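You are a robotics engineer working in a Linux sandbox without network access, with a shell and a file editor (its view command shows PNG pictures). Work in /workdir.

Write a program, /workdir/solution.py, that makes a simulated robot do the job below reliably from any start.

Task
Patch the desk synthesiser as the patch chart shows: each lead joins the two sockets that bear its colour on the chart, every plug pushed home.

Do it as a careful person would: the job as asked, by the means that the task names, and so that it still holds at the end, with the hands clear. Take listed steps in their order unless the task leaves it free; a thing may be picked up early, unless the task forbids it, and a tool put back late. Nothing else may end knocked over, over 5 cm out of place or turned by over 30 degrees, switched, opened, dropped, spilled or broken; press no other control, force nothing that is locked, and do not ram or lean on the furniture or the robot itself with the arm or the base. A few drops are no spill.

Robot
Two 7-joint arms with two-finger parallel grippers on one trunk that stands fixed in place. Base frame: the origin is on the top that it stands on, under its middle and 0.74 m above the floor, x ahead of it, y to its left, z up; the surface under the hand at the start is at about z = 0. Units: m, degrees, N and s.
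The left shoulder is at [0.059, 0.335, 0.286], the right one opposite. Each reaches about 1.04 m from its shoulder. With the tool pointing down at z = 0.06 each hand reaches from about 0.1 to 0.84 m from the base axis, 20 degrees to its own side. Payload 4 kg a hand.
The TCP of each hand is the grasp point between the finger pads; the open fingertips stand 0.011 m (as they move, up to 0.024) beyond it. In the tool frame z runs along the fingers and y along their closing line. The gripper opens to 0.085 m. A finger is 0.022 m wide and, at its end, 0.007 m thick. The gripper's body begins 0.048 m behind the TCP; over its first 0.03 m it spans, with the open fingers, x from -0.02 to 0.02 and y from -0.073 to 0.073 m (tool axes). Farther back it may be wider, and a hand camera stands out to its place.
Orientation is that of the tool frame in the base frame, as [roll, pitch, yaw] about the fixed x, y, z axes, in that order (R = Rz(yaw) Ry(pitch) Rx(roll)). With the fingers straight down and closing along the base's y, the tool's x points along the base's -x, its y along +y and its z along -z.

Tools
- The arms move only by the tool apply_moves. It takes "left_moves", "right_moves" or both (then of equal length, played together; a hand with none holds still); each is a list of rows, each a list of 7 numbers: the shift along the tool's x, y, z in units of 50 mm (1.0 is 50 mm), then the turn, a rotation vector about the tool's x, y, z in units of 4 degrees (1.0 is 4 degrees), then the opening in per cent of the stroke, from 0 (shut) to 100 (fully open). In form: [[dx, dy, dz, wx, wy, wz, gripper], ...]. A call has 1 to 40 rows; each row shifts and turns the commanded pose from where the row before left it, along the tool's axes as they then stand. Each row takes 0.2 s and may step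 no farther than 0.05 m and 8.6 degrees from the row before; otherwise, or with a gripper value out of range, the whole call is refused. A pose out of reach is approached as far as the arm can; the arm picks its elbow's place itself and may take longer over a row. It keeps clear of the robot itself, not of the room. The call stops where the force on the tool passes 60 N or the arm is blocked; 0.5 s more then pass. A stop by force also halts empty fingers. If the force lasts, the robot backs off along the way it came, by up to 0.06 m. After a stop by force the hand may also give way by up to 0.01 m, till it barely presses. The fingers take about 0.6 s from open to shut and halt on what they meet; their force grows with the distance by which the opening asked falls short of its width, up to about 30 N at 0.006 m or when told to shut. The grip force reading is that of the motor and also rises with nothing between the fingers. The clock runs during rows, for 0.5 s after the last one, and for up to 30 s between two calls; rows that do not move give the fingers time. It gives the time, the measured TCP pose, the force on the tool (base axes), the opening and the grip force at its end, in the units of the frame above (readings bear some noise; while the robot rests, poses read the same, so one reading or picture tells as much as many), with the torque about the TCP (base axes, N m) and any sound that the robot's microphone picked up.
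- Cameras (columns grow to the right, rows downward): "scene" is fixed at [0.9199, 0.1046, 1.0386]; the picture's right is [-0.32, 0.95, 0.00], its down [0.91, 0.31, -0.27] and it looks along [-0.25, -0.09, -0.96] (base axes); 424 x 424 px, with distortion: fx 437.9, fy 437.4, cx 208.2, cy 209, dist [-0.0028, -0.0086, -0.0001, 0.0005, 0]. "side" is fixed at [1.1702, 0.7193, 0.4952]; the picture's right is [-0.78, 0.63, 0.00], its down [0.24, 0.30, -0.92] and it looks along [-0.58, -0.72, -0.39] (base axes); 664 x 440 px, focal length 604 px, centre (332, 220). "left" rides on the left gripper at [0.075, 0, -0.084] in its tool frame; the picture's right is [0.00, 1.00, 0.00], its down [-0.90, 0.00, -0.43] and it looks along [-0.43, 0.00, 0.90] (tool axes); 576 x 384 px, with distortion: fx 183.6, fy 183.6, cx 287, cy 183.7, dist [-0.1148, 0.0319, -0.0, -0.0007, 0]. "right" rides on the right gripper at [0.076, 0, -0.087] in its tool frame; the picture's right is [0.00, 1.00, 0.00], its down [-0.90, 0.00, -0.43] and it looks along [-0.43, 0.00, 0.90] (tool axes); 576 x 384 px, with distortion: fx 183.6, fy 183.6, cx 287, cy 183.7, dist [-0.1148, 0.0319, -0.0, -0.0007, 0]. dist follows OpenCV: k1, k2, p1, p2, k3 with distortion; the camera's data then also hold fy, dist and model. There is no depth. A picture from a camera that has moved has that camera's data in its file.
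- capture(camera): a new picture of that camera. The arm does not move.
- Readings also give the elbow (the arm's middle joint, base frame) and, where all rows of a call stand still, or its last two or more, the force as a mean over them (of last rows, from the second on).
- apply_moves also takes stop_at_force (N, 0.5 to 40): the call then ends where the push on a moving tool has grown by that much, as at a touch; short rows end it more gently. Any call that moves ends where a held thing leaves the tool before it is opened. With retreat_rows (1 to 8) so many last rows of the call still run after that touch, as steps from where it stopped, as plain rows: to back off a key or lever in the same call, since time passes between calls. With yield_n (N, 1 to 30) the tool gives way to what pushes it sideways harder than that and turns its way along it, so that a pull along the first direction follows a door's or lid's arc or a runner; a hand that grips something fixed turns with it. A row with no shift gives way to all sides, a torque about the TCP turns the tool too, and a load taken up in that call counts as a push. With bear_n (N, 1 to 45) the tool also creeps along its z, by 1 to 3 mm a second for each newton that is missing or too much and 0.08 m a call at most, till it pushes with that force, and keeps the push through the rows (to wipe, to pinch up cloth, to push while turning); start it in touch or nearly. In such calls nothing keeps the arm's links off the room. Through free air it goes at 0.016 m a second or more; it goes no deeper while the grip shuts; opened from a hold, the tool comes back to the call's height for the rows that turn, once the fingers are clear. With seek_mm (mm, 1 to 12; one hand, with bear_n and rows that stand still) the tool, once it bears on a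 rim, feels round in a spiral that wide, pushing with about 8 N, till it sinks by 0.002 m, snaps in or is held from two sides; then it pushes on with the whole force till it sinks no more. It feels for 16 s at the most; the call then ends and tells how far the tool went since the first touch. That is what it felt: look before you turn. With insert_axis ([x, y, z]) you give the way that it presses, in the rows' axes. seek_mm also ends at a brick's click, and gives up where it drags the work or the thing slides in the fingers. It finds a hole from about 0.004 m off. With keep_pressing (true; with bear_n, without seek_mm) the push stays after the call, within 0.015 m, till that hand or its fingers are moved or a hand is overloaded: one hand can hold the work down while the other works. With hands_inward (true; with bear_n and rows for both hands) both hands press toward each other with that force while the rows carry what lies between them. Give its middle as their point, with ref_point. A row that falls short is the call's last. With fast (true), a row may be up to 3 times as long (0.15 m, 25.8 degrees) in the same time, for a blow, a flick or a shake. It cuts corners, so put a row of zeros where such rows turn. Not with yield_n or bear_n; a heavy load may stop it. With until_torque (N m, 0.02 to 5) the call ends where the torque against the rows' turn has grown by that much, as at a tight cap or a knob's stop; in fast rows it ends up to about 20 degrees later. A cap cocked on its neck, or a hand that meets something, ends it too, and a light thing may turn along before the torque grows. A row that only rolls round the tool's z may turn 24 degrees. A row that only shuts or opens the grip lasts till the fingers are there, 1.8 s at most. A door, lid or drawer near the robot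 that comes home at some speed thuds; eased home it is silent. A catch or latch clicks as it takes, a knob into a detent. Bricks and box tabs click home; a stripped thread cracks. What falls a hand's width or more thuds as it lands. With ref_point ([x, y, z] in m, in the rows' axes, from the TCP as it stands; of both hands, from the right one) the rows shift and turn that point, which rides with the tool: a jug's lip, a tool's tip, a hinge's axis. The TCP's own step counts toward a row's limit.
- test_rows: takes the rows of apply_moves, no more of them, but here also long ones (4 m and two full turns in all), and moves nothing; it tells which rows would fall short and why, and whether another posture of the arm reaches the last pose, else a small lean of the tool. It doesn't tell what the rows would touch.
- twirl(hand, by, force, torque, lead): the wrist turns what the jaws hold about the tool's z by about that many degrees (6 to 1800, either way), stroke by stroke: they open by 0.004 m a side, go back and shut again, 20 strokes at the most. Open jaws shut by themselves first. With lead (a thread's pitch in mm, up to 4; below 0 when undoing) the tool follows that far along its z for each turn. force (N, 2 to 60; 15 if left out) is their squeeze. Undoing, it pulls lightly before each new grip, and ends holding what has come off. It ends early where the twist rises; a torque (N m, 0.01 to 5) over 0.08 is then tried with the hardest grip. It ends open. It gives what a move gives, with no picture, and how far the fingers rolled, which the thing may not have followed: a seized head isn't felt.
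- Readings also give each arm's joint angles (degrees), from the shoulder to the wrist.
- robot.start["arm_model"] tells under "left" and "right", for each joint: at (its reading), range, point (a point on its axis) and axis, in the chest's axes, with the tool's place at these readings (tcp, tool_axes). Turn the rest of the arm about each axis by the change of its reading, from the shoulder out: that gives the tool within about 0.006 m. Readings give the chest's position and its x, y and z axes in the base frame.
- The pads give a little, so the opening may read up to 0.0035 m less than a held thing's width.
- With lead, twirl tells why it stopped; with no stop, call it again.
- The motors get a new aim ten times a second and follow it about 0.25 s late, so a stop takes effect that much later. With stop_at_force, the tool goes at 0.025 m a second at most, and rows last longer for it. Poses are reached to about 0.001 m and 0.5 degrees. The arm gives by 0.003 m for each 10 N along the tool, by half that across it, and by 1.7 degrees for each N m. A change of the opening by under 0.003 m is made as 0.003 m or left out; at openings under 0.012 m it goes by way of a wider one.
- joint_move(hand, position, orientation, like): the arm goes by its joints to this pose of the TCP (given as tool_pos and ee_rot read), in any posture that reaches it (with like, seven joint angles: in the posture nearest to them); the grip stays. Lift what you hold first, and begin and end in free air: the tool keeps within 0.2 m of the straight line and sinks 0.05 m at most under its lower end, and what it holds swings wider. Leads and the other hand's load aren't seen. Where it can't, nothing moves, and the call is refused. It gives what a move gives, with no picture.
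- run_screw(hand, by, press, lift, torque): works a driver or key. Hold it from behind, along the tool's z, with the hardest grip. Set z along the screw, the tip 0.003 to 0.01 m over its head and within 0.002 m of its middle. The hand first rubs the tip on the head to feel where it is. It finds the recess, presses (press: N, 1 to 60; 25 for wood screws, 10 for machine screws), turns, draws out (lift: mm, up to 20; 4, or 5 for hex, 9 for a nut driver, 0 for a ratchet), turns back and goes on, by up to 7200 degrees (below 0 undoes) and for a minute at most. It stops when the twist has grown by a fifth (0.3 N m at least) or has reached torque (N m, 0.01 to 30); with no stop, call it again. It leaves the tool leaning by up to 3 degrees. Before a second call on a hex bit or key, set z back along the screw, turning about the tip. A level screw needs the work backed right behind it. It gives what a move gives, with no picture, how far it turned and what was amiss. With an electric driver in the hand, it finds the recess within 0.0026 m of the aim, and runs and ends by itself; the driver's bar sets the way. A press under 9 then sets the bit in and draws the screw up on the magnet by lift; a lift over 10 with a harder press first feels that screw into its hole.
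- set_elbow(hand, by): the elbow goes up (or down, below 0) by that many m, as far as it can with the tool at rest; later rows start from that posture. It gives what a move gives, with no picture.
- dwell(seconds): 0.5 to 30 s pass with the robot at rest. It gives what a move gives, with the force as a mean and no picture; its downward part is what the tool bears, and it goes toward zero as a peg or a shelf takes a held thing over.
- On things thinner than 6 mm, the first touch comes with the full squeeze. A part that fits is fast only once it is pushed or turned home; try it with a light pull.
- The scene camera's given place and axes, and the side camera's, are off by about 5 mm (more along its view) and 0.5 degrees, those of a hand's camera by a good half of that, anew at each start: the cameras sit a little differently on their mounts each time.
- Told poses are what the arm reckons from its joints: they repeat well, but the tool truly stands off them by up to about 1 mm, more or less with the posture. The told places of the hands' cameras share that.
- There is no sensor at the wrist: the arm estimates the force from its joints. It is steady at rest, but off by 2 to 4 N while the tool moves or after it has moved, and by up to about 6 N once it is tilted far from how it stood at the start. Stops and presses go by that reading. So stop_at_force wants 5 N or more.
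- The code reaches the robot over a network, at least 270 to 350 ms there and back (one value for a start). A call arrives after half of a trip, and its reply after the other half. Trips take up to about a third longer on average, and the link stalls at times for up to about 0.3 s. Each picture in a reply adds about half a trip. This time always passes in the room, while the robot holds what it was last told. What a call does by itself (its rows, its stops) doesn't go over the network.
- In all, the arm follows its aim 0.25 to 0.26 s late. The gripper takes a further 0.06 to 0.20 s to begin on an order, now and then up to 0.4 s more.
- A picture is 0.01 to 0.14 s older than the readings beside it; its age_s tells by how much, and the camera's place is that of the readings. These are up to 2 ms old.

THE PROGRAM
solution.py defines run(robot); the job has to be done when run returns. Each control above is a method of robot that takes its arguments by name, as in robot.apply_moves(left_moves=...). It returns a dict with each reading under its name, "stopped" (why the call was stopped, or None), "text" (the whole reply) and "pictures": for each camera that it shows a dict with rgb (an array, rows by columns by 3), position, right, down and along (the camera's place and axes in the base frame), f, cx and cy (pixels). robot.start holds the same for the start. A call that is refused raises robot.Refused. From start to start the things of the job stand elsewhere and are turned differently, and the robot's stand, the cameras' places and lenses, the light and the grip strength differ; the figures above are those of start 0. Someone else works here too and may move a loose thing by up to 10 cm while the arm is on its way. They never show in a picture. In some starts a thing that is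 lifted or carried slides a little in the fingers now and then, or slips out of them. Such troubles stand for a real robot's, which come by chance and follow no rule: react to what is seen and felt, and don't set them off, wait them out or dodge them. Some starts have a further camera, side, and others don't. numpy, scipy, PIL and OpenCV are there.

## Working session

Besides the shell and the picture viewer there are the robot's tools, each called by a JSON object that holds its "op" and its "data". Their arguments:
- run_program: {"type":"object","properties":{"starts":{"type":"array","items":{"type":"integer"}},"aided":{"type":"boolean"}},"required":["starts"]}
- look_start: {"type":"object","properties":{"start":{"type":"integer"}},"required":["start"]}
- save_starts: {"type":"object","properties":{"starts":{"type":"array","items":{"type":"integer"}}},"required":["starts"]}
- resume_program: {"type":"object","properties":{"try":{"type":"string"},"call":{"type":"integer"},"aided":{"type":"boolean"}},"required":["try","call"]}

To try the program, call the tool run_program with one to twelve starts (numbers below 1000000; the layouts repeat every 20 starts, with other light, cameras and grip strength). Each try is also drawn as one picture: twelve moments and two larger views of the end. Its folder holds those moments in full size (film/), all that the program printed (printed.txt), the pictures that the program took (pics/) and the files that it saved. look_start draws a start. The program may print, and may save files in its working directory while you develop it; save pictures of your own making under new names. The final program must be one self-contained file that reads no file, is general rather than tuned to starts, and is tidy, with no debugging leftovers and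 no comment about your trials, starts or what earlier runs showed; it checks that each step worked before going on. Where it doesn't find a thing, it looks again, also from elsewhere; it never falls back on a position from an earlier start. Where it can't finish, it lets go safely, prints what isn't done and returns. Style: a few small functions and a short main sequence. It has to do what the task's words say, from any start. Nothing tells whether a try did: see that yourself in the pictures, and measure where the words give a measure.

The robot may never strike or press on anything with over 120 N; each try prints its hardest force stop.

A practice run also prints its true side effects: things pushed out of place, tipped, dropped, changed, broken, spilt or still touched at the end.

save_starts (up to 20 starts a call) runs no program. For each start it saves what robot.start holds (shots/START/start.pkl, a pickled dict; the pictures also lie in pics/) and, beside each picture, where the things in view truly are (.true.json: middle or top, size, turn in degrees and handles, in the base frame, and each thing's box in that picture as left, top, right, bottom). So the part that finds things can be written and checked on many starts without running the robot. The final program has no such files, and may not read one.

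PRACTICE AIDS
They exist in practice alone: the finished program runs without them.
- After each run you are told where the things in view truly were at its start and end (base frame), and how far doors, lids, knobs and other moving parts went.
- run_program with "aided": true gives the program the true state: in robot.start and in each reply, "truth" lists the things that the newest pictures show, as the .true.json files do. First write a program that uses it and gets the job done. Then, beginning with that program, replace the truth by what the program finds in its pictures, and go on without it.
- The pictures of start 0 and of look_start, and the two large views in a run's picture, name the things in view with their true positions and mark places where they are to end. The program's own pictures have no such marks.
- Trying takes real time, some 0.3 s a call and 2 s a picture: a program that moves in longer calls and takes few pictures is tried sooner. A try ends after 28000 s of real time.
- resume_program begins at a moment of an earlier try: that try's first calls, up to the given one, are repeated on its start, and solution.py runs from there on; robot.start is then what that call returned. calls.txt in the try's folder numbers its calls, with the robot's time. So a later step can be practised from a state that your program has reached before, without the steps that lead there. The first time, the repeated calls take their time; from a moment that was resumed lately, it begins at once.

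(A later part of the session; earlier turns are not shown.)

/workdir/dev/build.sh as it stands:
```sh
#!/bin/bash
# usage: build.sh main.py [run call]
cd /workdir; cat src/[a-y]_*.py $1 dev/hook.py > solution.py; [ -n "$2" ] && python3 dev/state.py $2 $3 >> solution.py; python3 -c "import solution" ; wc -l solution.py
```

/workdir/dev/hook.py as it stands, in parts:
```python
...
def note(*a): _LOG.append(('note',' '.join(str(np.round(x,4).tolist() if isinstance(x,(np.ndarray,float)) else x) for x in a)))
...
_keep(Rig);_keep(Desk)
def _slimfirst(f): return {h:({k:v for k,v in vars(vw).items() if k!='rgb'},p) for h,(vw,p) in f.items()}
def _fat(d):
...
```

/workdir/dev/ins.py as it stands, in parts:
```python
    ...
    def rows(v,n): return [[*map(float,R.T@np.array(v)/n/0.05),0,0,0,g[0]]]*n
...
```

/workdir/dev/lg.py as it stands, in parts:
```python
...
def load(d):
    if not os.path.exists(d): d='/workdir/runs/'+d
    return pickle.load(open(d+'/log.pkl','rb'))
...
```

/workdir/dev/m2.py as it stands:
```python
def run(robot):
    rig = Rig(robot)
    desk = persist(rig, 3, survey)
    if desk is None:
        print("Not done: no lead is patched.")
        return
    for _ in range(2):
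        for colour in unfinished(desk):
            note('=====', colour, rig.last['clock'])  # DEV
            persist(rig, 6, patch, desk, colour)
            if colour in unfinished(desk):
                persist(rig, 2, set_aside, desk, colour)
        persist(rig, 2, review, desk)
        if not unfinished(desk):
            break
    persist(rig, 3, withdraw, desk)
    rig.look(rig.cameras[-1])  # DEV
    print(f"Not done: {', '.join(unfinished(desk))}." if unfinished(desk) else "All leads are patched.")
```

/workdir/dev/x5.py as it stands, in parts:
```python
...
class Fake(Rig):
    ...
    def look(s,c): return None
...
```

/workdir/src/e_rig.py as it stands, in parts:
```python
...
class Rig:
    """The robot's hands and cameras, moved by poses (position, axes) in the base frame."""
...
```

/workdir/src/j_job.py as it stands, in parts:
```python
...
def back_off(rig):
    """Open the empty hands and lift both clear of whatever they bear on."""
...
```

```bash
cd /workdir; cat src/b_survey.py src/c_sockets.py src/d_plugs.py; cat dev/lg.py dev/n.py dev/c.py dev/p.py dev/state.py
```

```text
# ---------------------------------------------------------------- synthesiser and chart

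def pattern(dark, light):
    """Points of a thing with weights for correlating them with a picture's brightness."""
    dark, light = np.vstack(dark), np.vstack(light)
    weights = np.r_[np.zeros(len(dark)), np.ones(len(light))]
    return np.vstack([dark, light]), unit(weights - weights.mean())


def on_chart(points):
    """From (way up the slope, way across) to the frame at the chart's lower edge."""
    up, across = np.asarray(points).T[:2]
    return np.stack([-up * np.cos(CHART_SLANT), across, up * np.sin(CHART_SLANT)], axis=-1)


COLUMNS, GAPS, ALONG = np.arange(-2, 3), np.arange(-1.5, 2), np.linspace(-0.07, 0.06, 6)
DISCS = np.array([[0.166 - 0.0582 * r, 0.0778 * (c - 2), 0] for r, c in PLACES])
SYNTH_PATTERN = pattern(
    [KNOBS, KNOBS, lattice([-0.107], np.linspace(-0.13, 0.13, 10), [PANEL]),
     lattice(ALONG, [-0.145, 0.145], [PANEL])],
    [lattice([-0.078, -0.041, 0, 0.041], GAPS * 0.0546, [PANEL]),
     lattice(ALONG, [-0.130, 0.130], [PANEL]), lattice([0.064], COLUMNS * 0.0546, [PANEL])])
CHART_PATTERN = pattern(
    [on_chart(DISCS), on_chart(lattice([0.216, 0.216, 0.258], COLUMNS * 0.0778, [0]))],
    [on_chart(lattice([0.02, 0.078, 0.192, 0.236], COLUMNS * 0.0778, [0])),
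     on_chart(lattice([0.05, 0.216], GAPS * 0.0778, [0])),
     on_chart(lattice([0.05, 0.108, 0.166, 0.216], [-0.185, 0.185], [0]))])


def brightness(view, blur):
    return cv2.GaussianBlur(np.minimum(view.grey, 0.9), (0, 0), blur)


def settle_thing(view, thing, stand):
    """The nearby stand at which a pattern fits the picture best. Gives (likeness up to 1, stand)."""
    points, weights = thing
    image = brightness(view, 1.0)
    scale = np.array([[0.004, 0, 0, 0], [0, 0.004, 0, 0], [0, 0, 0, 0.02]])

    def unlikeness(change):
        values = view.sample(image, to_base(stand + change @ scale, points), 0.6)
        return -weights @ values / (np.linalg.norm(values - values.mean()) + 0.1)
    first = min(lattice(*[np.arange(-3, 4)] * 2, [-1, 0, 1]), key=unlikeness)
    best = minimize(unlikeness, first, method="Nelder-Mead",
                    options={"initial_simplex": first + np.eye(4, 3, -1) / 2, "xatol": 0.05})
    return -best.fun, stand + best.x @ scale


def find_thing(view, thing):
    """Search the table for a pattern. Gives (likeness, stand)."""
    points, weights = thing
    step, margin, image = 0.005, 56, brightness(view, 1.0)
    xs, ys = np.arange(0.1, 0.9, step), np.arange(-0.55, 0.55, step)
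    wide = [np.arange(-margin, len(a) + margin) * step + a[0] for a in (xs, ys)]
    maps = {z: view.sample(image, lattice(*wide, [z]), 0.6).reshape(len(wide[0]), -1)
            for z in set(points[:, 2])}
    found = []
    for yaw in np.radians(np.arange(-99, 100, 3)):
        shifts = np.rint(points @ turn(UP * yaw).T / step).astype(int) + margin
        values = np.stack([maps[z][i:i + len(xs), j:j + len(ys)]
                           for (i, j, _), z in zip(shifts, points[:, 2])])
        score = np.tensordot(weights, values, 1) / (values.std(axis=0) * np.sqrt(len(points)) + 0.1)
        i, j = np.unravel_index(score.argmax(), score.shape)
        found.append((score[i, j], xs[i], ys[j], yaw))
    _, x, y, yaw = max(found)
    return settle_thing(view, thing, np.array([x, y, 0, yaw]))


def read_chart(view, chart):
    """The two sockets of each colour, or None unless the whole chart reads cleanly."""
    spots = lattice([-0.005, 0, 0.005], [-0.005, 0, 0.005], [0])
    rgb = np.stack([view.sample(view.rgb, to_base(chart, on_chart(disc + spots))) for disc in DISCS])
    if np.isnan(rgb).any():
        return None
    rgb = np.median(rgb, axis=1)
    gaps = {colour: hue_gap(rgb[None], colour)[0] for colour in HUES}
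    patches = {}
    for k in np.flatnonzero(np.ptp(rgb, axis=1) > 0.35 * rgb.max(axis=1)):
        patches.setdefault(min(HUES, key=lambda colour: gaps[colour][k]), []).append(int(k))
    return patches if patches and all(len(pair) == 2 for pair in patches.values()) else None


# ---------------------------------------------------------------- sockets

def match_nut(view, middle, reach, step):
    """How like a socket's nut each spot of the panel within reach of a place looks."""
    half, spare = round(0.008 / step), round(reach / step)
    radius = np.hypot(*np.mgrid[-half:half + 1, -half:half + 1]) * step
    nut = np.clip((radius - 0.0062) / 0.0008, -1, 1) + np.clip((radius - 0.002) / 0.0008, -1, 1) / 2
    span = np.arange(-half - spare, half + spare + 1) * step
    seen = view.sample(view.grey, middle + lattice(span, span, [0]), 0).reshape(len(span), -1)
    return cv2.matchTemplate(seen, nut.astype(np.float32), cv2.TM_CCOEFF_NORMED)


def spot_sockets(view, reach):
    """The sockets that show clearly within reach of their expected places: (indices, pixels).

    The view is in the synthesiser's frame.
    """
    indices, pixels = [], []
    for k, socket in enumerate(SOCKETS):
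        score = match_nut(view, socket, reach, 0.00025)
        shift = (np.array(np.unravel_index(score.argmax(), score.shape)) - len(score) // 2) * 0.00025
        place = socket + [*shift, 0]
        rim = view.sample(view.grey, place + 0.0076 * np.array([heading(a) for a in np.arange(0, 6.28, 0.1)]), 0)
        if score.max() > 0.6 and np.abs(shift).max() < reach - 0.0001 and rim.min() > 0.7 * np.median(rim) > 0.2:
            indices.append(k)
            pixels.append(view.project(place))
    return indices, np.reshape(pixels, (-1, 2))


def socket_misfit(view, spotted):
    indices, pixels = spotted
    return (view.project(SOCKETS[indices]) - pixels).ravel() / 0.2


def solve(residuals, spread):
    """Robust least squares for corrections that are expected to lie within this spread of zero."""
    spread = np.asarray(spread)

    def all_residuals(x):
        misfit = residuals(x * spread)
        return np.r_[np.sign(misfit) * 1.5 * np.sqrt(np.log1p((misfit / 1.5) ** 2)), x]
    first = least_squares(lambda x: np.r_[residuals(x * spread), x], np.zeros(len(spread)), loss="soft_l1")
    return least_squares(all_residuals, first.x).x * spread


def fit_mount(views, synth):
    """A hand camera's mounting error and the synthesiser's stand, from several views of it."""
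    def placed(x):
        return [view.shifted(x[:6]).within(synth + x[6:]) for view in views]
    x = np.zeros(10)
    for reach in (0.02, 0.008, 0.002):
        spotted = [spot_sockets(view, reach) for view in placed(x)]
        x = solve(lambda x: np.concatenate([socket_misfit(*pair) for pair in zip(placed(x), spotted)]),
                  [0.003, 0.003, 0.005] + [0.006] * 3 + [0.03, 0.03, 0.001, 0.1])
    if sum(len(indices) >= 5 for indices, _ in spotted) < 3:
        raise Trouble("too few sockets show to calibrate the camera")
    return x[:6], synth + x[6:]


def align(view, synth):
    """The view in the synthesiser's frame, its camera put right by the sockets that show."""
    first = view = view.within(synth)
    for reach in (0.005, 0.002):
        spotted = spot_sockets(view, reach)
        view = first.shifted(solve(lambda x: socket_misfit(first.shifted(x), spotted), [0.001] * 3 + [0.003] * 3))
    note("align", view.camera, len(spotted[0]), np.round(1000 * (view.place - first.place), 1))  # DEV
    return view
# ---------------------------------------------------------------- plugs

# Along a plug from its centre: the tip of the pin and the front of the barrel.
TIP, SHOULDER, BARREL = 0.025, 0.011, 0.005
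# Where a plug's colour shows and where it doesn't: (along, across, weight).
PLUG_PATTERN = np.array(
    [(t, 0, 0.05) for t in (-0.028, -0.02, -0.012, -0.004, 0.003, 0.008)]
    + [(t, s * 0.003, 0.7 / 6) for t in (-0.011, -0.002, 0.007) for s in (-1, 1)]
    + [(t, s * w, -0.06) for t, w in ((-0.03, 0.005), (-0.024, 0.006), (-0.011, 0.008), (-0.002, 0.008), (0.007, 0.008))
       for s in (-1, 1)] + [(t, 0, -0.2) for t in (0.015, 0.02)])


def hue_leeway(colour):
    """How many degrees a hue may differ from a lead's before it is nearer another's."""
    return min([25] + [abs((HUES[other] - HUES[colour] + 180) % 360 - 180) / 2 for other in HUES if other != colour])


def tint(view, colour):
    """How surely each pixel shows a lead of this colour, from 0 to 1."""
    top = view.rgb.max(axis=2)
    saturation = np.ptp(view.rgb, axis=2) / (top + 0.05)
    floor = 0.3 if colour in ("red", "orange", "yellow") else 0.15
    near = (hue_leeway(colour) - hue_gap(view.rgb, colour)) / 5 + 0.5
    return np.clip((saturation - floor) / 0.3, 0, 1) * np.clip(near, 0, 1)


def search_plugs(views, colour, centres, directions):
    """The plugs among these centres and directions that all views agree on: [(score, pose)], best first."""
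    tints = [tint(view, colour) for view in views]
    for view, image in zip(views, tints):
        centres = centres[view.sample(image, centres, 0) > 0.3]
    if len(centres) > 1500:
        ring = lattice(*[[-0.01, 0, 0.01]] * 3)
        spill = sum(view.sample(image, centres[:, None] + ring, 0).mean(axis=1) - view.sample(image, centres, 0)
                    for view, image in zip(views, tints))
        centres = centres[np.argsort(spill)[:1500]]
    along, across, weights = PLUG_PATTERN.T
    score = np.zeros((len(centres), len(directions)))
    for view, image in zip(views, tints):
        sideways = np.cross(directions, (centres - view.place)[:, None])
        sideways /= np.linalg.norm(sideways, axis=-1, keepdims=True) + 1e-9
        points = (centres[:, None, None] + along[:, None] * directions[:, None]
                  + across[:, None] * sideways[:, :, None])
        score += view.sample(image, points, 0) @ weights / len(views)
    found = []
    while score.size and score.max() > 0.2 and len(found) < 8:
        i, j = np.unravel_index(score.argmax(), score.shape)
        found.append((score[i, j], (centres[i], directions[j])))
        offsets = centres - centres[i]
        lengthwise = np.clip(offsets @ directions[j], -0.025, 0.012)
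        score[np.linalg.norm(offsets - lengthwise[:, None] * directions[j], axis=1) < 0.008] = 0
    return found


def barrel_end(view, colour, plug):
    """How far along its axis a plug lies from where it is expected, by the end of its colour; None if unclear."""
    centre, axis = plug
    slope = abs(unit(centre - view.place) @ axis)
    end = SHOULDER + BARREL * slope / np.sqrt(1 - slope ** 2)
    shifts = np.arange(-0.015, 0.015, 0.00025)
    marks = np.array([-0.005, -0.003, -0.001, 0.001, 0.003, 0.005])
    seen = view.sample(tint(view, colour), centre + (end + shifts[:, None] + marks)[..., None] * axis, 0)
    steps = seen @ np.sign(-marks) / 3
    best = np.argmax(steps - (shifts / 0.03) ** 2)
    return shifts[best] if steps[best] > 0.35 else None


def behind_fingers(view, points, grips):
    """Which points the fingers hide. A grip is (tool pose, width)."""
    way = view.place - points
    way /= np.linalg.norm(way, axis=1, keepdims=True)
    hidden = np.zeros(len(points), bool)
    for (position, axes), width in grips:
        x, y, z = ((points[:, None] + np.arange(0, 0.05, 0.001)[:, None] * way[:, None] - position) @ axes).T
        outward = np.abs(y) - width / 2
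        hidden |= ((np.abs(x) < 0.012) & (z < 0.025) & (outward > 0.0008)
                   & (outward < 0.008 + 0.3 * np.maximum(0.01 - z, 0))).any(axis=0)
    return hidden


def silhouette(view, plug):
    """Points on the outline of a plug's coloured body, with the outward normal at each."""
    centre, axis = plug
    sight = unit(centre - view.place)
    across = unit(np.cross(axis, sight))
    bulge = np.cross(across, axis) * -np.sign(axis @ sight)
    points, normals = [], []
    for sign in (-1, 1):
        for t in (-0.022, -0.019, -0.016, -0.012, -0.008, -0.004, 0.0, 0.003, 0.006, 0.009):
            radius = np.interp(t, [-0.025, -0.014, -0.0139], [0.00225, 0.00425, BARREL])
            points.append(centre + t * axis + sign * radius * across)
            normals.append(sign * across)
        for angle in (0.7, 0.95):
            points.append(centre + SHOULDER * axis + BARREL * (sign * np.cos(angle) * across + np.sin(angle) * bulge))
            normals.append(sign * unit(np.cross(sight, np.cos(angle) * bulge - sign * np.sin(angle) * across)))
            normals[-1] *= np.sign(normals[-1] @ axis)
    return np.array(points), np.array(normals)


def find_edges(view, colour, plug, grips, reach):
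    """Where the colour ends near a plug's expected outline: (outline points, normals, offsets, doubts)."""
    points, normals = silhouette(view, plug)
    pixel = 0.001 / np.linalg.norm(view.project(points + 0.001 * normals) - view.project(points), axis=1).clip(0.1)
    offsets = np.linspace(-1, 1, 41) * (reach + 2 * pixel)[:, None]
    rgb = view.sample(view.rgb, points[:, None] + offsets[..., None] * normals[:, None], 0)
    chroma = np.ptp(rgb, axis=2) * np.clip(2 - hue_gap(rgb, colour) / hue_leeway(colour), 0, 1)
    fall = np.maximum(-np.gradient(chroma, axis=1), 0)
    peak = np.take_along_axis(offsets, fall.argmax(axis=1)[:, None], 1)
    fall *= np.abs(offsets - peak) < 1.6 * pixel[:, None]
    found = (fall * offsets).sum(axis=1) / (fall.sum(axis=1) + 1e-6)
    inside = view.sample(tint(view, colour), points + (found - 1.5 * pixel)[:, None] * normals, 0)
    good = (fall.sum(axis=1) > 0.04) & (inside > 0.4) & (np.abs(found) < reach) & ~behind_fingers(view, points, grips)
    return points[good], normals[good], found[good], 0.4 * pixel[good]


def fit_plug(views, colour, plug, firm_axis, spread, grips=()):
    """Refine a plug's pose by its outline. Gives the pose and, for each view, how many edges agree.

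    spread tells how far it may be off: across firm_axis, along firm_axis, along the plug,
    turned about firm_axis and turned toward it.
    """
    axes = frame(plug[1], firm_axis)[:, [1, 0, 2]] * [-1, 1, 1]

    def placed(x):
        return plug[0] + axes @ x[:3], axes @ turn([x[4], x[3], 0])
    x = np.zeros(5)
    for reach in (0.004, 0.003, 0.002, 0.0012):
        centre, now = placed(x)
        edges = [find_edges(view, colour, (centre, now[:, 2]), grips, reach) for view in views]
        points, normals, offsets, doubts = (np.concatenate(part) for part in zip(*edges))
        local = (points - centre) @ now

        def misfit(x):
            centre, now = placed(x)
            return (np.sum((centre + local @ now.T - points) * normals, axis=1) - offsets) / doubts
        x = solve(misfit, spread)
    centre, now = placed(x)
    agree = np.split(np.abs(misfit(x)) < 2.5, np.cumsum([len(part[0]) for part in edges])[:-1])
    return (centre, now[:, 2]), [int(part.sum()) for part in agree]


import sys,pickle,glob,re,os;sys.path.insert(0,'/workdir/dev')
from mont import *
exec(''.join(open(f).read() for f in sorted(glob.glob('/workdir/src/[a-y]_*.py'))))
np.set_printoptions(precision=4,suppress=True,linewidth=200)
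def note(*a): pass
def batch(k=-1):
    ds=sorted(glob.glob('/workdir/runs/*'),key=lambda d:(d.split('/')[-1][:3],int(d.split('start')[-1])));ids=sorted({d.split('/')[-1][:3] for d in ds}); i=ids[k] if isinstance(k,int) else k
    return [d for d in ds if d.split('/')[-1][:3]==i]
def load(d):
    if not os.path.exists(d): d='/workdir/runs/'+d
    return pickle.load(open(d+'/log.pkl','rb'))
def pic(e):
    c=e[3]['camera'];p=dict(e[4]['pictures'][c]);p['rgb']=cv2.imdecode(p['rgb'],1);return c,p
def caps(L):
    out=[];last=L[0][1];mount={h:np.zeros(6) for h in SIDE};synth=None
    for e in L:
        if e[0]=='note':
            m=re.match(r'mount (\w+) (\[.*?\]) (\[.*?\])',e[1])
            if m: mount=dict(mount);mount[m[1]]=np.array(eval(m[2]));synth=np.array(eval(m[3]))
        if e[0]!='call':continue
        if e[2]=='capture': out.append(dict(n=e[1],e=e,cam=e[3]['camera'],st=e[5],last=last,mount=mount,synth=synth,truth=e[4].get('truth')))
        elif 'clock' in e[4]: last=e[4]
    return out
def vw(c):
    cam,p=pic(c['e']);v=View(cam,p);v.raw=p['rgb'];return v.shifted(c['mount'][cam]) if cam in SIDE else v
def pose_of(r,h): return np.array(r[h+'_tool_pos']),Rotation.from_euler('xyz',r[h+'_ee_rot'],degrees=True).as_matrix()
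def notes(L): return [e[1] for e in L if e[0]=='note']
from lg import *
for d in (batch() if len(sys.argv)<2 or sys.argv[1]=='last' else [x for x in glob.glob('/workdir/runs/'+sys.argv[1])]):
    L=load(d);print('##',d[-12:]);n=0
    pat=sys.argv[2] if len(sys.argv)>2 else '.'
    lo,hi=(map(int,sys.argv[3].split(':')) if len(sys.argv)>3 else (0,1e9))
    for e in L:
        if e[0]=='call':
            n=e[1]
            if e[4].get('stopped') and lo<=n<=hi: print(n,'STOP',e[4]['stopped'],e[5][:4])
        elif e[0]=='note' and re.search(pat,e[1]) and lo<=n<=hi:
            t=re.sub(r'np\.float64|array','',e[1]); t=re.sub(r'(\.\d{4})\d+',r'\1',t); t=re.sub(r' +',' ',t)
            print(n,t[-420:] if 'Traceback' in t else t[:260])
# c.py run lo:hi [colour]
from lg import *
L=load(sys.argv[1]);lo,hi=map(int,sys.argv[2].split(':'));col=sys.argv[3] if len(sys.argv)>3 else None
for e in L:
    if e[0]=='call' and lo<=e[1]<=hi:
        r=e[4];s=f"{e[1]} {e[2][:5]} {'<'.join(x for x in e[5][:5] if x not in('play','look','run','patch','move'))[:40]}"
        if 'clock' in r:
            hs=[h for h in SIDE if h+'_moves' in e[3]]
            s+=f" t{r['clock']:.0f}"+''.join(f" {h[0].upper()}{len(e[3][h+'_moves'])} {np.round(np.array(r[h+'_tool_pos'])*1000).astype(int).tolist()} w{r[h+'_gripper_width']*1000:.1f} F{np.round(r[h+'_contact_force']).astype(int).tolist()}"+(f" q{np.round(r[h+'_joint angles']).astype(int).tolist()}" if len(sys.argv)>4 else '') for h in hs)
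            x=[l for l in r['text'].split('\n') if not l.startswith(('left_','right_','chest','clock')) and 'joints allow' not in l]
            if x: s+=' '+' '.join(x)[:200]
        if col and r.get('truth') and e[2]=='capture': s+=' '+str([(np.round(np.array(t['centre'])*1000).astype(int).tolist(),t['tilt']) for t in r['truth'] if t['name']==col+' plug'])
        print(s.replace(', ',','))
# p.py run "calls" cols scale [crop]
from lg import *
ims=[]
for spec in sys.argv[1].split(';'):
    d,sel=spec.split(':');C=caps(load(d));sel=eval(sel)
    for c in C:
        if c['n'] in sel:
            im=pic(c['e'])[1]['rgb'][...,::-1].copy()
            if c['cam']=='side': im=im[56:,88:]
            if len(sys.argv)>4: y0,y1,x0,x1=eval(sys.argv[4]);im=im[y0:y1,x0:x1].copy()
            cv2.putText(im,f"{c['n']}{c['cam'][0]}",(2,12),0,0.45,(255,0,255));ims.append(im)
cv2.imwrite('view/a.png',mont(ims,int(sys.argv[2]),float(sys.argv[3])))
from lg import *
import base64
L=load(sys.argv[1]);n=int(sys.argv[2])
e=[e for e in L if e[0]=='call' and e[1]>=n][:2][-1]
print(f"\nSTATE={base64.b64encode(e[6])!r}\n")
```

```bash
cd /workdir; sed -i "s/if k!='rgb'}/if k not in('rgb','grey')}/" dev/hook.py
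cat > dev/slim.py <<'E'
import pickle,sys
f=sys.argv[1];L=pickle.load(open(f,'rb'))
for i,e in enumerate(L):
    if e[0]=='call':
        st=pickle.loads(e[6])
        if 'Rig' in st and 'first' in st['Rig']:
            for h,(d,p) in st['Rig']['first'].items(): d.pop('grey',None)
        L[i]=e[:6]+(pickle.dumps(st),)
pickle.dump(L,open(f,'wb'))
E
python3 dev/slim.py runs/024_start39/log.pkl; ls -la runs/024_start39/log.pkl; for d in runs/024_*; do echo "## $d $(wc -l < $d/calls.txt 2>/dev/null)"; cat $d/printed.txt 2>/dev/null | cut -c1-170 | uniq -c | head -24; done; free -m
```

```text
-rw-r--r-- 1 agent agent 65603827 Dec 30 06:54 runs/024_start39/log.pkl
## runs/024_start20 247
      1 patch: the plug slipped in the right hand
## runs/024_start21 
      1 patch: the plug slipped in the left hand
## runs/024_start23 
      1 patch: it found no way there; nothing moved
      1 patch: the plug slipped in the left hand
      1 patch: it found no way there; nothing moved
## runs/024_start25 130
## runs/024_start26 
      7 patch: a hand did not get where it was sent
      2 set_aside: a hand did not get where it was sent
      6 patch: a hand did not get where it was sent
      2 set_aside: a hand did not get where it was sent
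      6 patch: a hand did not get where it was sent
      2 set_aside: a hand did not get where it was sent
      6 patch: a hand did not get where it was sent
      2 set_aside: a hand did not get where it was sent
      1 review: the plug slipped in the right hand
## runs/024_start27 128
## runs/024_start29 
## runs/024_start35 
      1 patch: it found no way there; nothing moved
      5 patch: a hand did not get where it was sent
## runs/024_start36 
      1 patch: the plug slipped in the left hand
      1 patch: it found no way there; nothing moved
      1 patch: the plug slipped in the left hand
      1 patch: the dangling plug was missed
      2 patch: the plug slipped in the left hand
## runs/024_start37 212
## runs/024_start38 
      1 patch: it found no way there; nothing moved
      5 patch: a hand did not get where it was sent
      2 set_aside: a hand did not get where it was sent
      6 patch: a hand did not get where it was sent
      2 set_aside: a hand did not get where it was sent
      6 patch: a hand did not get where it was sent
      2 set_aside: a hand did not get where it was sent
      6 patch: a hand did not get where it was sent
      2 set_aside: a hand did not get where it was sent
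      6 patch: a hand did not get where it was sent
      2 set_aside: a hand did not get where it was sent
      1 review: the plug slipped in the left hand
      1 review: it found no way there; nothing moved
      6 patch: a hand did not get where it was sent
      2 set_aside: a hand did not get where it was sent
      6 patch: a hand did not get where it was sent
      2 set_aside: a hand did not get where it was sent
      6 patch: a hand did not get where it was sent
      2 set_aside: a hand did not get where it was sent
      6 patch: a hand did not get where it was sent
      2 set_aside: a hand did not get where it was sent
      6 patch: a hand did not get where it was sent
      2 set_aside: a hand did not get where it was sent
      1 review: the plug slipped in the left hand
## runs/024_start39 803
      2 patch: a hand did not get where it was sent
      1 patch: the plug slipped in the right hand
      2 patch: a hand did not get where it was sent
      1 patch: the plug slipped in the right hand
      1 patch: the plug slipped in the left hand
      1 patch: the plug slipped in the right hand
      1 patch: the plug sits badly in the left hand
      1 patch: a move was stopped: stopped in row 13 (left hand): the arm was blocked (forearm on something outside); the commanded pose is now the measured one
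      4 patch: a move was stopped: stopped in row 12 (left hand): the arm was blocked (hand on something outside); the commanded pose is now the measured one
      1 patch: a move was stopped: stopped in row 13 (left hand): the arm was blocked (hand on something outside); the commanded pose is now the measured one
      1 Not done: purple.
               total        used        free      shared  buff/cache   available
Mem:            3984         512        3330          13         366        3472
Swap:              0           0           0bash: runs/024_start21/calls.txt: No such file or directory
bash: runs/024_start23/calls.txt: No such file or directory
bash: runs/024_start26/calls.txt: No such file or directory
bash: runs/024_start29/calls.txt: No such file or directory
bash: runs/024_start35/calls.txt: No such file or directory
bash: runs/024_start36/calls.txt: No such file or directory
bash: runs/024_start38/calls.txt: No such file or directory
```

```bash
cd /workdir; ls runs/024_start26 runs/024_start26/* | head -30; python3 dev/c.py 024_start39 66:100 none q | cut -c1-330; python3 dev/n.py 024_start39 'formation|TROUBLE|spot|best' 0:140
```

```text
runs/024_start26/printed.txt
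runs/024_start26/solution.py

runs/024_start26:
pics
printed.txt
solution.py

runs/024_start26/pics:
000_left.json
000_left.png
000_right.json
000_right.png
000_scene.json
000_scene.png
000_side.json
000_side.png
005_scene.json
005_scene.png
009_left.json
009_left.png
012_left.json
012_left.png
016_left.json
016_left.png
020_left.json
020_left.png
024_left.json
024_left.png
031_right.json
66 apply side_by_side<persist t134 L10 [486,156,270] w9.7 F[-2,0,0] q[-50,29,-92,122,65,33,130] R10 [484,26,270] w9.7 F[-2,1,-1] q[12,21,-43,108,55,32,119]
67 apply inspect<persist t136 L8 [525,152,232] w9.7 F[0,-2,1] q[-16,25,-61,119,78,40,89] R8 [472,34,210] w9.7 F[-2,0,-1] q[27,23,-28,120,102,24,67]
68 captu measure_hold<inspect<persist
69 captu measure_hold<inspect<persist
70 apply inspect<persist t140 L4 [445,119,209] w9.7 F[-1,-1,2] q[2,23,-58,129,84,51,59] R4 [510,-10,232] w9.7 F[-2,1,0] q[12,23,-37,112,66,26,107]
71 captu measure_hold<inspect<persist
72 captu measure_hold<inspect<persist
73 apply come_over<take_aim<plug_in t148 L24 [466,185,160] w9.7 F[0,-2,1] q[-22,117,-156,121,92,118,176] R24 [445,-10,182] w9.7 F[-2,0,-1] q[33,25,-30,119,79,39,68]
74 captu come_over<take_aim<plug_in
75 apply take_aim<plug_in t150 L7 [468,170,143] w9.7 F[-1,-1,2] q[-28,115,-144,122,93,107,175] left hand out of reach,approached as far as the arm can: row 3 (row 3: joint 7 at its end (1 is at the shoulder); short by 0.003 m and 0.0 degrees)
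76 apply back_off<persist t152 L6 [468,171,163] w9.7 F[-1,-1,-1] q[-35,108,-135,120,88,96,174]
77 apply back_off<persist t154 L4 [463,189,187] w9.7 F[0,-1,0] q[-37,105,-137,120,84,97,174]
78 apply back_off<persist t156 L4 [463,190,200] w9.7 F[0,-1,-3] q[-37,103,-138,119,82,97,174]
79 apply side_by_side<persist t159 L14 [486,157,270] w9.7 F[0,-2,0] q[-28,75,-127,122,91,98,113] R14 [484,26,270] w9.7 F[-2,0,-1] q[12,21,-44,108,56,32,118]
80 apply inspect<persist t162 L8 [525,151,233] w9.7 F[-1,-1,-1] q[-20,65,-106,119,98,96,84] R8 [471,33,210] w9.7 F[-1,0,1] q[28,23,-27,122,107,25,62]
81 captu measure_hold<inspect<persist
82 captu measure_hold<inspect<persist
83 apply inspect<persist t166 L4 [444,120,207] w9.7 F[-1,-2,2] q[-5,57,-97,130,94,98,55] R4 [511,-9,232] w9.7 F[-2,1,0] q[14,22,-35,112,65,26,108]
84 captu measure_hold<inspect<persist
85 captu measure_hold<inspect<persist
86 apply come_over<take_aim<plug_in t174 L24 [467,183,162] w9.7 F[0,-1,2] q[-22,116,-155,120,92,117,176] R24 [444,-10,181] w9.7 F[-2,0,0] q[34,25,-27,119,78,38,68]
87 captu come_over<take_aim<plug_in
88 apply take_aim<plug_in t176 L7 [469,173,151] w9.7 F[1,-1,0] q[-21,117,-154,121,95,118,175] left hand out of reach,approached as far as the arm can: row 3 (row 3: joint 6,7 at its end (1 is at the shoulder); short by 0.012 m and 0.0 degrees)
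89 apply back_off<persist t178 L6 [469,173,170] w9.7 F[1,-1,-1] q[-28,111,-145,119,90,107,174]
90 apply back_off<persist t179 L4 [464,191,193] w9.7 F[0,-2,-1] q[-34,105,-140,118,84,102,174]
91 apply back_off<persist t181 L4 [464,192,200] w9.7 F[-1,-1,-1] q[-36,102,-138,118,82,98,175]
92 apply side_by_side<persist t182 L14 [466,187,208] w9.7 F[0,-2,0] q[-36,99,-137,118,83,98,168] R14 [448,-7,191] w0.0 F[-1,-1,-1] q[32,24,-28,118,76,36,73] stopped in row 4 (right hand): the held thing left the tool; the commanded pose is now the measured one
93 apply grip<back_off<persist t184 R1 [448,-7,191] w25.9 F[-1,-1,-1] q[32,24,-28,118,76,36,73]
94 apply travel<park<let_dangle t186 R4 [448,-7,270] w42.8 F[-1,0,1] q[26,16,-35,111,57,42,95]
95 apply travel<park<let_dangle t192 R26 [481,-500,319] w42.8 F[-1,1,0] q[-28,20,-8,79,3,81,114]
96 apply travel<let_dangle<hand_over t194 L8 [465,187,361] w9.7 F[1,0,-3] q[-33,80,-145,102,70,102,167]
97 apply travel<let_dangle<hand_over t198 L17 [372,294,389] w9.7 F[1,-4,0] q[-55,43,-122,94,41,103,137]
98 apply travel<let_dangle<hand_over t206 R32 [503,169,270] w42.8 F[-2,1,0] q[26,34,-36,84,35,37,156]
99 apply travel<let_dangle<hand_over t208 R4 [504,168,250] w42.8 F[-2,0,-1] q[27,35,-33,86,34,32,156]
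100 apply find_dangling<hand_over<take_both t209 R4 [503,169,250] w42.8 F[-2,1,-1] q[28,34,-33,86,35,32,155]
## /024_start39
42 best purple 0.023 2
52 spot left 1.0868 (0, 1)
66 formation 0.007 3 128
69 formation 0.4661 118 128
72 formation 0.4715 22 72
75 TROUBLE patch a hand did not get where it was sent 150.4
79 formation 0.007 3 128
82 formation 0.5434 118 128
85 formation 0.5597 22 72
88 TROUBLE patch a hand did not get where it was sent 175.6
92 STOP stopped in row 4 (right hand): the held thing left the tool; the commanded pose is now the measured one ['play', 'move', 'side_by_side', 'patch']
92 TROUBLE patch the plug slipped in the right hand 182.3
93 spot left 1.09 (0, 1)
110 formation 0.007 3 128
113 formation 0.47 118 128
116 formation 0.5259 22 72
119 TROUBLE patch a hand did not get where it was sent 242.1
123 formation 0.007 3 128
126 formation 0.495 118 128
129 formation 0.485 22 72
132 TROUBLE patch a hand did not get where it was sent 271.9
136 STOP stopped in row 8 (right hand): the held thing left the tool; the commanded pose is now the measured one ['play', 'move', 'side_by_side', 'patch']
136 TROUBLE patch the plug slipped in the right hand 279.7
137 spot left 1.0916 (0, 1)
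```

```bash
cd /workdir; cat dev/kin.py; python3 - <<'E'
import pickle,numpy as np
s=pickle.load(open('shots/19/start.pkl','rb'))
for h in('left','right'):
    m=s['arm_model'][h]; print(h,{k:np.round(v,3).tolist() for k,v in m.items()})
st=pickle.load(open('dev/stands.pkl','rb'))
for k in st: print(k,[np.round(x,3).tolist() for x in st[k]] if isinstance(st,dict) else k)
E
grep -l test_rows dev/*.py runs/*/solution.py
```

```text
import numpy as np
from scipy.spatial.transform import Rotation as Rot
def rotv(a,t):
    K=np.array([[0,-a[2],a[1]],[a[2],0,-a[0]],[-a[1],a[0],0]]); return np.eye(3)+np.sin(t)*K+(1-np.cos(t))*K@K
class Kin:
    def __init__(s,start,h):
        m=start['arm_model'][h]; c=np.array(start['chest position'])
        s.q0=np.radians(m['at']); s.lim=np.radians(m['range']); s.P=np.array(m['point'])+c
        s.A=np.array(m['axis']); s.A/=np.linalg.norm(s.A,axis=1)[:,None]; s.tcp=np.array(m['tcp'])+c; s.R=Rot.from_matrix(np.array(m['tool_axes']).T).as_matrix()
    def fk(s,q):
        R=np.eye(3);t=np.zeros(3);P=[];A=[]
        for i in range(7):
            P.append(R@s.P[i]+t);A.append(R@s.A[i])
            Q=rotv(s.A[i],q[i]-s.q0[i]); t=t+R@(s.P[i]-Q@s.P[i]); R=R@Q
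        return R@s.tcp+t,R@s.R,np.array(P),np.array(A)
    def ik(s,p,R,q,q3=None):
        q=np.array(q,float)
        if q3 is not None:q[2]=q3
        for it in range(80):
            p0,R0,P,A=s.fk(q)
            e=np.r_[p-p0,0.3*Rot.from_matrix(R@R0.T).as_rotvec()]
            if np.linalg.norm(e)<2e-4:return q,True
            J=np.vstack([np.cross(A,p0-P).T,0.3*A.T])
            if q3 is not None:J[:,2]=0
            d=J.T@np.linalg.solve(J@J.T+1e-3*np.eye(6),e); q+=d*min(1,0.4/np.abs(d).max())
        return q,FalseTraceback (most recent call last):
  File "<stdin>", line 4, in <module>
    return _wrapfunc(a, 'round', decimals=decimals, out=out)
    return _wrapit(obj, method, *args, **kwds)
    result = getattr(arr, method)(*args, **kwds)
numpy._core._exceptions._UFuncOutputCastingError: Cannot cast ufunc 'multiply' output from dtype('float64') to dtype('bool') with casting rule 'same_kind'
```

```bash
cd /workdir; python3 - <<'E'
import pickle,numpy as np
s=pickle.load(open('shots/19/start.pkl','rb'))
for h in('left','right'):
    m=s['arm_model'][h]; print(h,m)
st=pickle.load(open('dev/stands.pkl','rb'))
for k in st: print(k,[np.round(x,2).tolist() for x in st[k]] if isinstance(st,dict) else k)
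E
```

```text
left {'at': [14.38, 23.31, -24.3, 84.64, 9.68, 74.18, 140.44], 'range': [[-175.0, 175.0], [-126.0, 126.0], [-175.0, 175.0], [2.0, 145.0], [-175.0, 175.0], [-117.0, 117.0], [-175.0, 175.0]], 'point': [[0.06, 0.33, -0.1283], [0.0613, 0.3352, 0.0], [0.1435, 0.3207, 0.1932], [0.2204, 0.295, 0.3875], [0.3711, 0.1622, 0.3316], [0.4496, 0.0972, 0.3026], [0.4493, 0.097, 0.1352]], 'axis': [[0.0, 0.0, -1.0], [0.2483, 0.9687, 0.0], [0.3833, -0.0982, 0.9184], [0.5924, 0.789, -0.1628], [0.7414, -0.613, -0.2733], [0.637, 0.7709, -0.0011], [-0.0012, -0.0003, -1.0]], 'slides': [False, False, False, False, False, False, False], 'tcp': [0.4491, 0.0969, -0.0069], 'tool_axes': [[-1.0, 0.0001, 0.0012], [0.0001, 1.0, -0.0004], [-0.0012, -0.0003, -1.0]]}
right {'at': [-14.37, 16.71, -47.4, 91.26, 12.56, 77.53, 145.38], 'range': [[-175.0, 175.0], [-126.0, 126.0], [-175.0, 175.0], [2.0, 145.0], [-175.0, 175.0], [-117.0, 117.0], [-175.0, 175.0]], 'point': [[0.06, -0.33, -0.1283], [0.0587, -0.3352, 0.0], [0.1157, -0.3564, 0.2015], [0.171, -0.3661, 0.4044], [0.3353, -0.2454, 0.3608], [0.4204, -0.1866, 0.3379], [0.4205, -0.1866, 0.1705]], 'axis': [[0.0, 0.0, 1.0], [0.2481, 0.9687, 0.0], [-0.2785, 0.0713, -0.9578], [-0.515, 0.8307, 0.2116], [-0.8044, -0.5536, 0.2157], [-0.5671, 0.8236, -0.0008], [-0.0007, 0.0005, 1.0]], 'slides': [False, False, False, False, False, False, False], 'tcp': [0.4205, -0.1866, 0.0284], 'tool_axes': [[-1.0, 0.0013, -0.0007], [0.0013, 1.0, -0.0005], [0.0007, -0.0005, -1.0]]}
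0 [[0.58, 0.05, 0.0, -0.03], [0.35, 0.12, 0.0, -0.02]]
1 [[0.59, 0.07, 0.0, 0.03], [0.37, 0.1, 0.0, 0.15]]
2 [[0.56, 0.08, 0.0, 0.04], [0.38, 0.17, 0.0, -0.13]]
3 [[0.62, 0.02, 0.0, 0.01], [0.39, 0.04, 0.0, 0.02]]
4 [[0.57, 0.02, 0.0, 0.05], [0.36, 0.02, 0.0, 0.05]]
5 [[0.58, 0.1, 0.0, 0.06], [0.36, -0.01, 0.0, -0.08]]
6 [[0.51, 0.07, 0.0, -0.05], [0.33, 0.05, 0.0, 0.06]]
7 [[0.51, 0.01, 0.0, 0.0], [0.32, 0.06, 0.0, -0.02]]
8 [[0.57, 0.07, 0.0, 0.0], [0.38, 0.16, 0.0, 0.04]]
9 [[0.5, 0.01, 0.0, -0.06], [0.32, -0.04, 0.0, -0.15]]
10 [[0.56, 0.06, 0.0, 0.08], [0.38, 0.12, 0.0, 0.09]]
11 [[0.54, 0.01, 0.0, 0.02], [0.34, -0.05, 0.0, -0.04]]
12 [[0.55, 0.02, 0.0, -0.01], [0.36, 0.04, 0.0, -0.19]]
13 [[0.59, 0.06, 0.0, 0.06], [0.41, -0.03, 0.0, -0.04]]
14 [[0.52, 0.01, 0.0, 0.0], [0.32, 0.02, 0.0, 0.16]]
15 [[0.45, -0.09, 0.0, -0.83], [0.36, 0.11, 0.0, -0.67]]
16 [[0.55, 0.11, 0.0, -0.08], [0.35, 0.09, 0.0, -0.16]]
17 [[0.56, 0.06, 0.0, -0.09], [0.36, -0.03, 0.0, 0.12]]
18 [[0.5, 0.02, 0.0, -0.0], [0.29, -0.06, 0.0, -0.09]]
19 [[0.48, 0.01, 0.0, -0.02], [0.33, -0.02, 0.0, 0.04]]
```

```bash
cd /workdir; cat > dev/m8.py <<'E'
_play=Rig.play
def _p(self,rows):
    if max(map(len,rows.values()))>6 or any(abs(r[3])+abs(r[4])+abs(r[5])>0.3 for h in rows for r in rows[h]):
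        r=self.robot.test_rows(**{hand + "_moves": rows[hand] for hand in rows})
        note('tested',{k:v for k,v in r.items() if k in('text',) or not k.startswith(('left','right','pict','chest'))})
    return _play(self,rows)
Rig.play=_p
_cnt=[0]
def persist(rig, tries, step, *arguments):
    for attempt in range(tries):
        try:
            if attempt:
                back_off(rig)
            return step(rig, *arguments)
        except (Trouble, rig.robot.Refused) as trouble:
            print(f"{step.__name__}: {trouble}")
            note("TROUBLE", step.__name__, trouble, rig.last["clock"])
            _cnt[0]+='did not get' in str(trouble) or 'no way' in str(trouble)
            if _cnt[0]>=2: rig.look('scene'); raise KeyboardInterrupt
    return None
E
cat dev/m2.py >> dev/m8.py; dev/build.sh dev/m8.py
```

```text
1457 solution.py
```

{"op": "run_program", "data": {"starts": [26,35,38]}}

```text
start 26: the program ran to its end; ended at 720 s after 445 calls; force stops 0; side effects: patch green a is still touched; patch green b is still touched; picture: runs/025_start26/film.png
truly, at the start (base frame, m): red patch lead middle [0.425, -0.258, 0.002]; red plug middle [0.441, -0.169, 0.005], turned 6.0 degrees; red plug middle [0.398, -0.171, 0.005], turned -175.0 degrees; yellow patch lead middle [0.655, 0.319, 0.002]; yellow plug middle [0.672, 0.23, 0.005], turned -175.0 degrees; yellow plug middle [0.628, 0.232, 0.005], turned -180.0 degrees; blue patch lead middle [0.45, -0.267, 0.006]; blue plug middle [0.454, -0.179, 0.005], turned -12.0 degrees; blue plug middle [0.466, -0.181, 0.005], turned 2.0 degrees; green patch lead middle [0.438, 0.394, 0.002]; green plug middle [0.42, 0.304, 0.005], turned 157.0 degrees; green plug middle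 [0.38, 0.323, 0.005], turned -109.0 degrees; orange patch lead middle [0.541, -0.246, 0.002]; orange plug middle [0.601, -0.176, 0.005], turned -30.0 degrees; orange plug middle [0.561, -0.158, 0.005], turned 157.0 degrees; purple patch lead middle [0.512, 0.364, 0.002]
truly, at the end (base frame, m): red patch lead middle [0.585, -0.034, 0.124]; red plug middle [0.545, 0.006, 0.063], turned -145.0 degrees; red plug middle [0.543, -0.049, 0.063], turned -4.0 degrees; yellow patch lead middle [0.655, 0.319, 0.002]; yellow plug middle [0.672, 0.23, 0.005], turned -175.0 degrees; yellow plug middle [0.628, 0.232, 0.005], turned -180.0 degrees; blue patch lead middle [0.45, -0.267, 0.005]; blue plug middle [0.453, -0.179, 0.005], turned 166.0 degrees; blue plug middle [0.465, -0.181, 0.005], turned 2.0 degrees; green patch lead middle [0.46, 0.145, 0.27]; green plug middle [0.458, 0.212, 0.188], turned 106.0 degrees; green plug middle [0.484, 0.09, 0.195], turned 28.0 degrees; orange patch lead middle [0.544, 0.103, 0.142]; orange plug middle [0.547, 0.061, 0.063], turned 23.0 degrees; orange plug middle [0.509, 0.118, 0.063], turned 120.0 degrees; purple patch lead middle [0.518, 0.112, 0.093]
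patch: a hand did not get where it was sent
patch: a hand did not get where it was sent
                                      ^^^^^^^^^^^^^^^^^^^^^^^
KeyboardInterrupt

start 35: the program ran to its end; ended at 309 s after 190 calls; force stops 0; side effects: none; picture: runs/025_start35/film.png
truly, at the start (base frame, m): red patch lead middle [0.124, -0.19, 0.002]; red plug middle [0.215, -0.185, 0.005], turned 115.0 degrees; red plug middle [0.202, -0.142, 0.005], turned 108.0 degrees; yellow patch lead middle [0.753, 0.055, 0.002]; yellow plug middle [0.689, -0.011, 0.005], turned 130.0 degrees; yellow plug middle [0.666, 0.027, 0.005], turned 126.0 degrees; blue patch lead middle [0.217, -0.269, 0.002]; blue plug middle [0.296, -0.224, 0.005], turned -51.0 degrees; blue plug middle [0.265, -0.192, 0.005], turned 137.0 degrees; green patch lead middle [0.569, 0.256, 0.002]; green plug middle [0.55, 0.167, 0.005], turned 156.0 degrees; green plug middle [0.51, 0.186, 0.005], turned -110.0 degrees; orange patch lead middle [0.252, -0.365, 0.002]; orange plug middle [0.327, -0.314, 0.005], turned 142.0 degrees; orange plug middle [0.295, -0.285, 0.005], turned 140.0 degrees; purple patch lead middle [0.678, 0.173, 0.002]
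truly, at the end (base frame, m): red patch lead middle [0.124, -0.19, 0.002]; red plug middle [0.215, -0.185, 0.005], turned 115.0 degrees; red plug middle [0.202, -0.142, 0.005], turned 108.0 degrees; yellow patch lead middle [0.753, 0.055, 0.002]; yellow plug middle [0.689, -0.011, 0.005], turned 130.0 degrees; yellow plug middle [0.666, 0.027, 0.005], turned 126.0 degrees; blue patch lead middle [0.217, -0.269, 0.002]; blue plug middle [0.296, -0.224, 0.005], turned -51.0 degrees; blue plug middle [0.265, -0.192, 0.005], turned 137.0 degrees; green patch lead middle [0.569, 0.256, 0.002]; green plug middle [0.55, 0.167, 0.005], turned 156.0 degrees; green plug middle [0.51, 0.186, 0.005], turned -110.0 degrees; orange patch lead middle [0.252, -0.365, 0.002]; orange plug middle [0.327, -0.314, 0.005], turned 142.0 degrees; orange plug middle [0.295, -0.285, 0.005], turned 140.0 degrees; purple patch lead middle [0.56, -0.049, 0.137]
patch: a hand did not get where it was sent
patch: a hand did not get where it was sent
                                      ^^^^^^^^^^^^^^^^^^^^^^^
KeyboardInterrupt

start 38: the program ran to its end; ended at 1248 s after 762 calls; force stops 0; side effects: none; picture: runs/025_start38/film.png
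truly, at the start (base frame, m): red patch lead middle [0.419, -0.326, 0.002]; red plug middle [0.445, -0.239, 0.005], turned -174.0 degrees; red plug middle [0.401, -0.237, 0.005], turned 179.0 degrees; yellow patch lead middle [0.598, 0.323, 0.002]; yellow plug middle [0.647, 0.246, 0.005], turned -154.0 degrees; yellow plug middle [0.605, 0.232, 0.005], turned -158.0 degrees; blue patch lead middle [0.519, -0.27, 0.002]; blue plug middle [0.521, -0.179, 0.005], turned 7.0 degrees; blue plug middle [0.478, -0.189, 0.005], turned -164.0 degrees; green patch lead middle [0.356, 0.314, 0.002]; green plug middle [0.41, 0.241, 0.005], turned -156.0 degrees; green plug middle [0.369, 0.224, 0.005], turned -62.0 degrees; orange patch lead middle [0.588, -0.287, 0.002]; orange plug middle [0.612, -0.199, 0.005], turned -178.0 degrees; orange plug middle [0.569, -0.198, 0.005], turned -180.0 degrees; purple patch lead middle [0.499, 0.31, 0.002]
truly, at the end (base frame, m): red patch lead middle [0.574, -0.089, 0.147]; red plug middle [0.557, -0.122, 0.063], turned -4.0 degrees; red plug middle [0.568, -0.068, 0.063], turned 126.0 degrees; yellow patch lead middle [0.506, -0.06, 0.144]; yellow plug middle [0.498, 0.002, 0.063], turned 168.0 degrees; yellow plug middle [0.517, -0.114, 0.063], turned -22.0 degrees; blue patch lead middle [0.527, 0.004, 0.142]; blue plug middle [0.528, -0.06, 0.063], turned 4.0 degrees; blue plug middle [0.509, 0.056, 0.063], turned 114.0 degrees; green patch lead middle [0.565, 0.052, 0.118]; green plug middle [0.519, 0.11, 0.063], turned -57.0 degrees; green plug middle [0.538, -0.006, 0.063], turned 4.0 degrees; orange patch lead middle [0.59, 0.03, 0.135]; orange plug middle [0.578, -0.014, 0.063], turned 15.0 degrees; orange plug middle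 [0.549, 0.048, 0.063], turned 116.0 degrees; purple patch lead middle [0.558, 0.03, 0.098]
All leads are patched.
```

```bash
cd /workdir; python3 dev/n.py last 'TROUBLE|real|=====|formation 1|formation 0.[4-9]|spot'; python3 dev/n.py 025_start26 'tested' | awk '{$1=""; print}' | sed 's/[0-9.]\+/N/g' | sort | uniq -c | sort -rn | head
```

```text
## /025_start26
51 ===== purple 82.9
69 spot left 1.3451 (9, 1)
92 formation 0.6841 118 128
96 formation 0.5523 18 72
158 ===== red 247.7
180 spot right 0.8342 (0, 1)
264 ===== orange 412.0
286 spot right 0.8406 (0, 1)
309 formation 0.4784 118 128
379 ===== green 610.1
402 spot left 1.3434 (4, 3)
426 formation 0.6865 28 128
430 formation 0.5431 21 72
432 TROUBLE patch a hand did not get where it was sent 701.1
438 formation 0.7265 28 128
442 formation 0.5422 21 72
444 TROUBLE patch a hand did not get where it was sent 719.6
445 real 1154 cpu 26
## /025_start35
51 ===== purple 81.5
68 spot left 1.2668 (8, 4)
86 spot right 1.8479 (3, 1)
108 formation 0.7165 11 128
176 ===== red 280.4
182 TROUBLE patch a hand did not get where it was sent 294.3
189 TROUBLE patch a hand did not get where it was sent 308.1
190 real 405 cpu 11
## /025_start38
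51 ===== purple 79.0
69 spot left 1.1094 (8, 1)
97 formation 0.4455 18 72
154 ===== red 233.2
176 spot right 0.9839 (8, 1)
261 ===== orange 420.3
282 spot right 0.9865 (8, 1)
373 ===== green 605.1
394 spot left 0.679 (4, 5)
411 spot right 0.9794 (8, 1)
438 formation 0.5876 72 128
502 ===== blue 798.0
524 spot right 1.0324 (8, 1)
552 formation 0.415 22 72
609 ===== yellow 973.4
631 spot left 1.1358 (8, 3)
754 formation 1.1665 3 8
762 real 1989 cpu 46
     93  tested {'stopped': None, 'text': 'every row is in reach', 'every row is in reach': ''}
      2  tested {'stopped': None, 'text': 'left hand would fall short: row N, N, N (row N: joint N, N at its end (N is at the shoulder); short by N m and N degrees; another posture of the arm reaches the last pose)'}
      1  /N_startN
```

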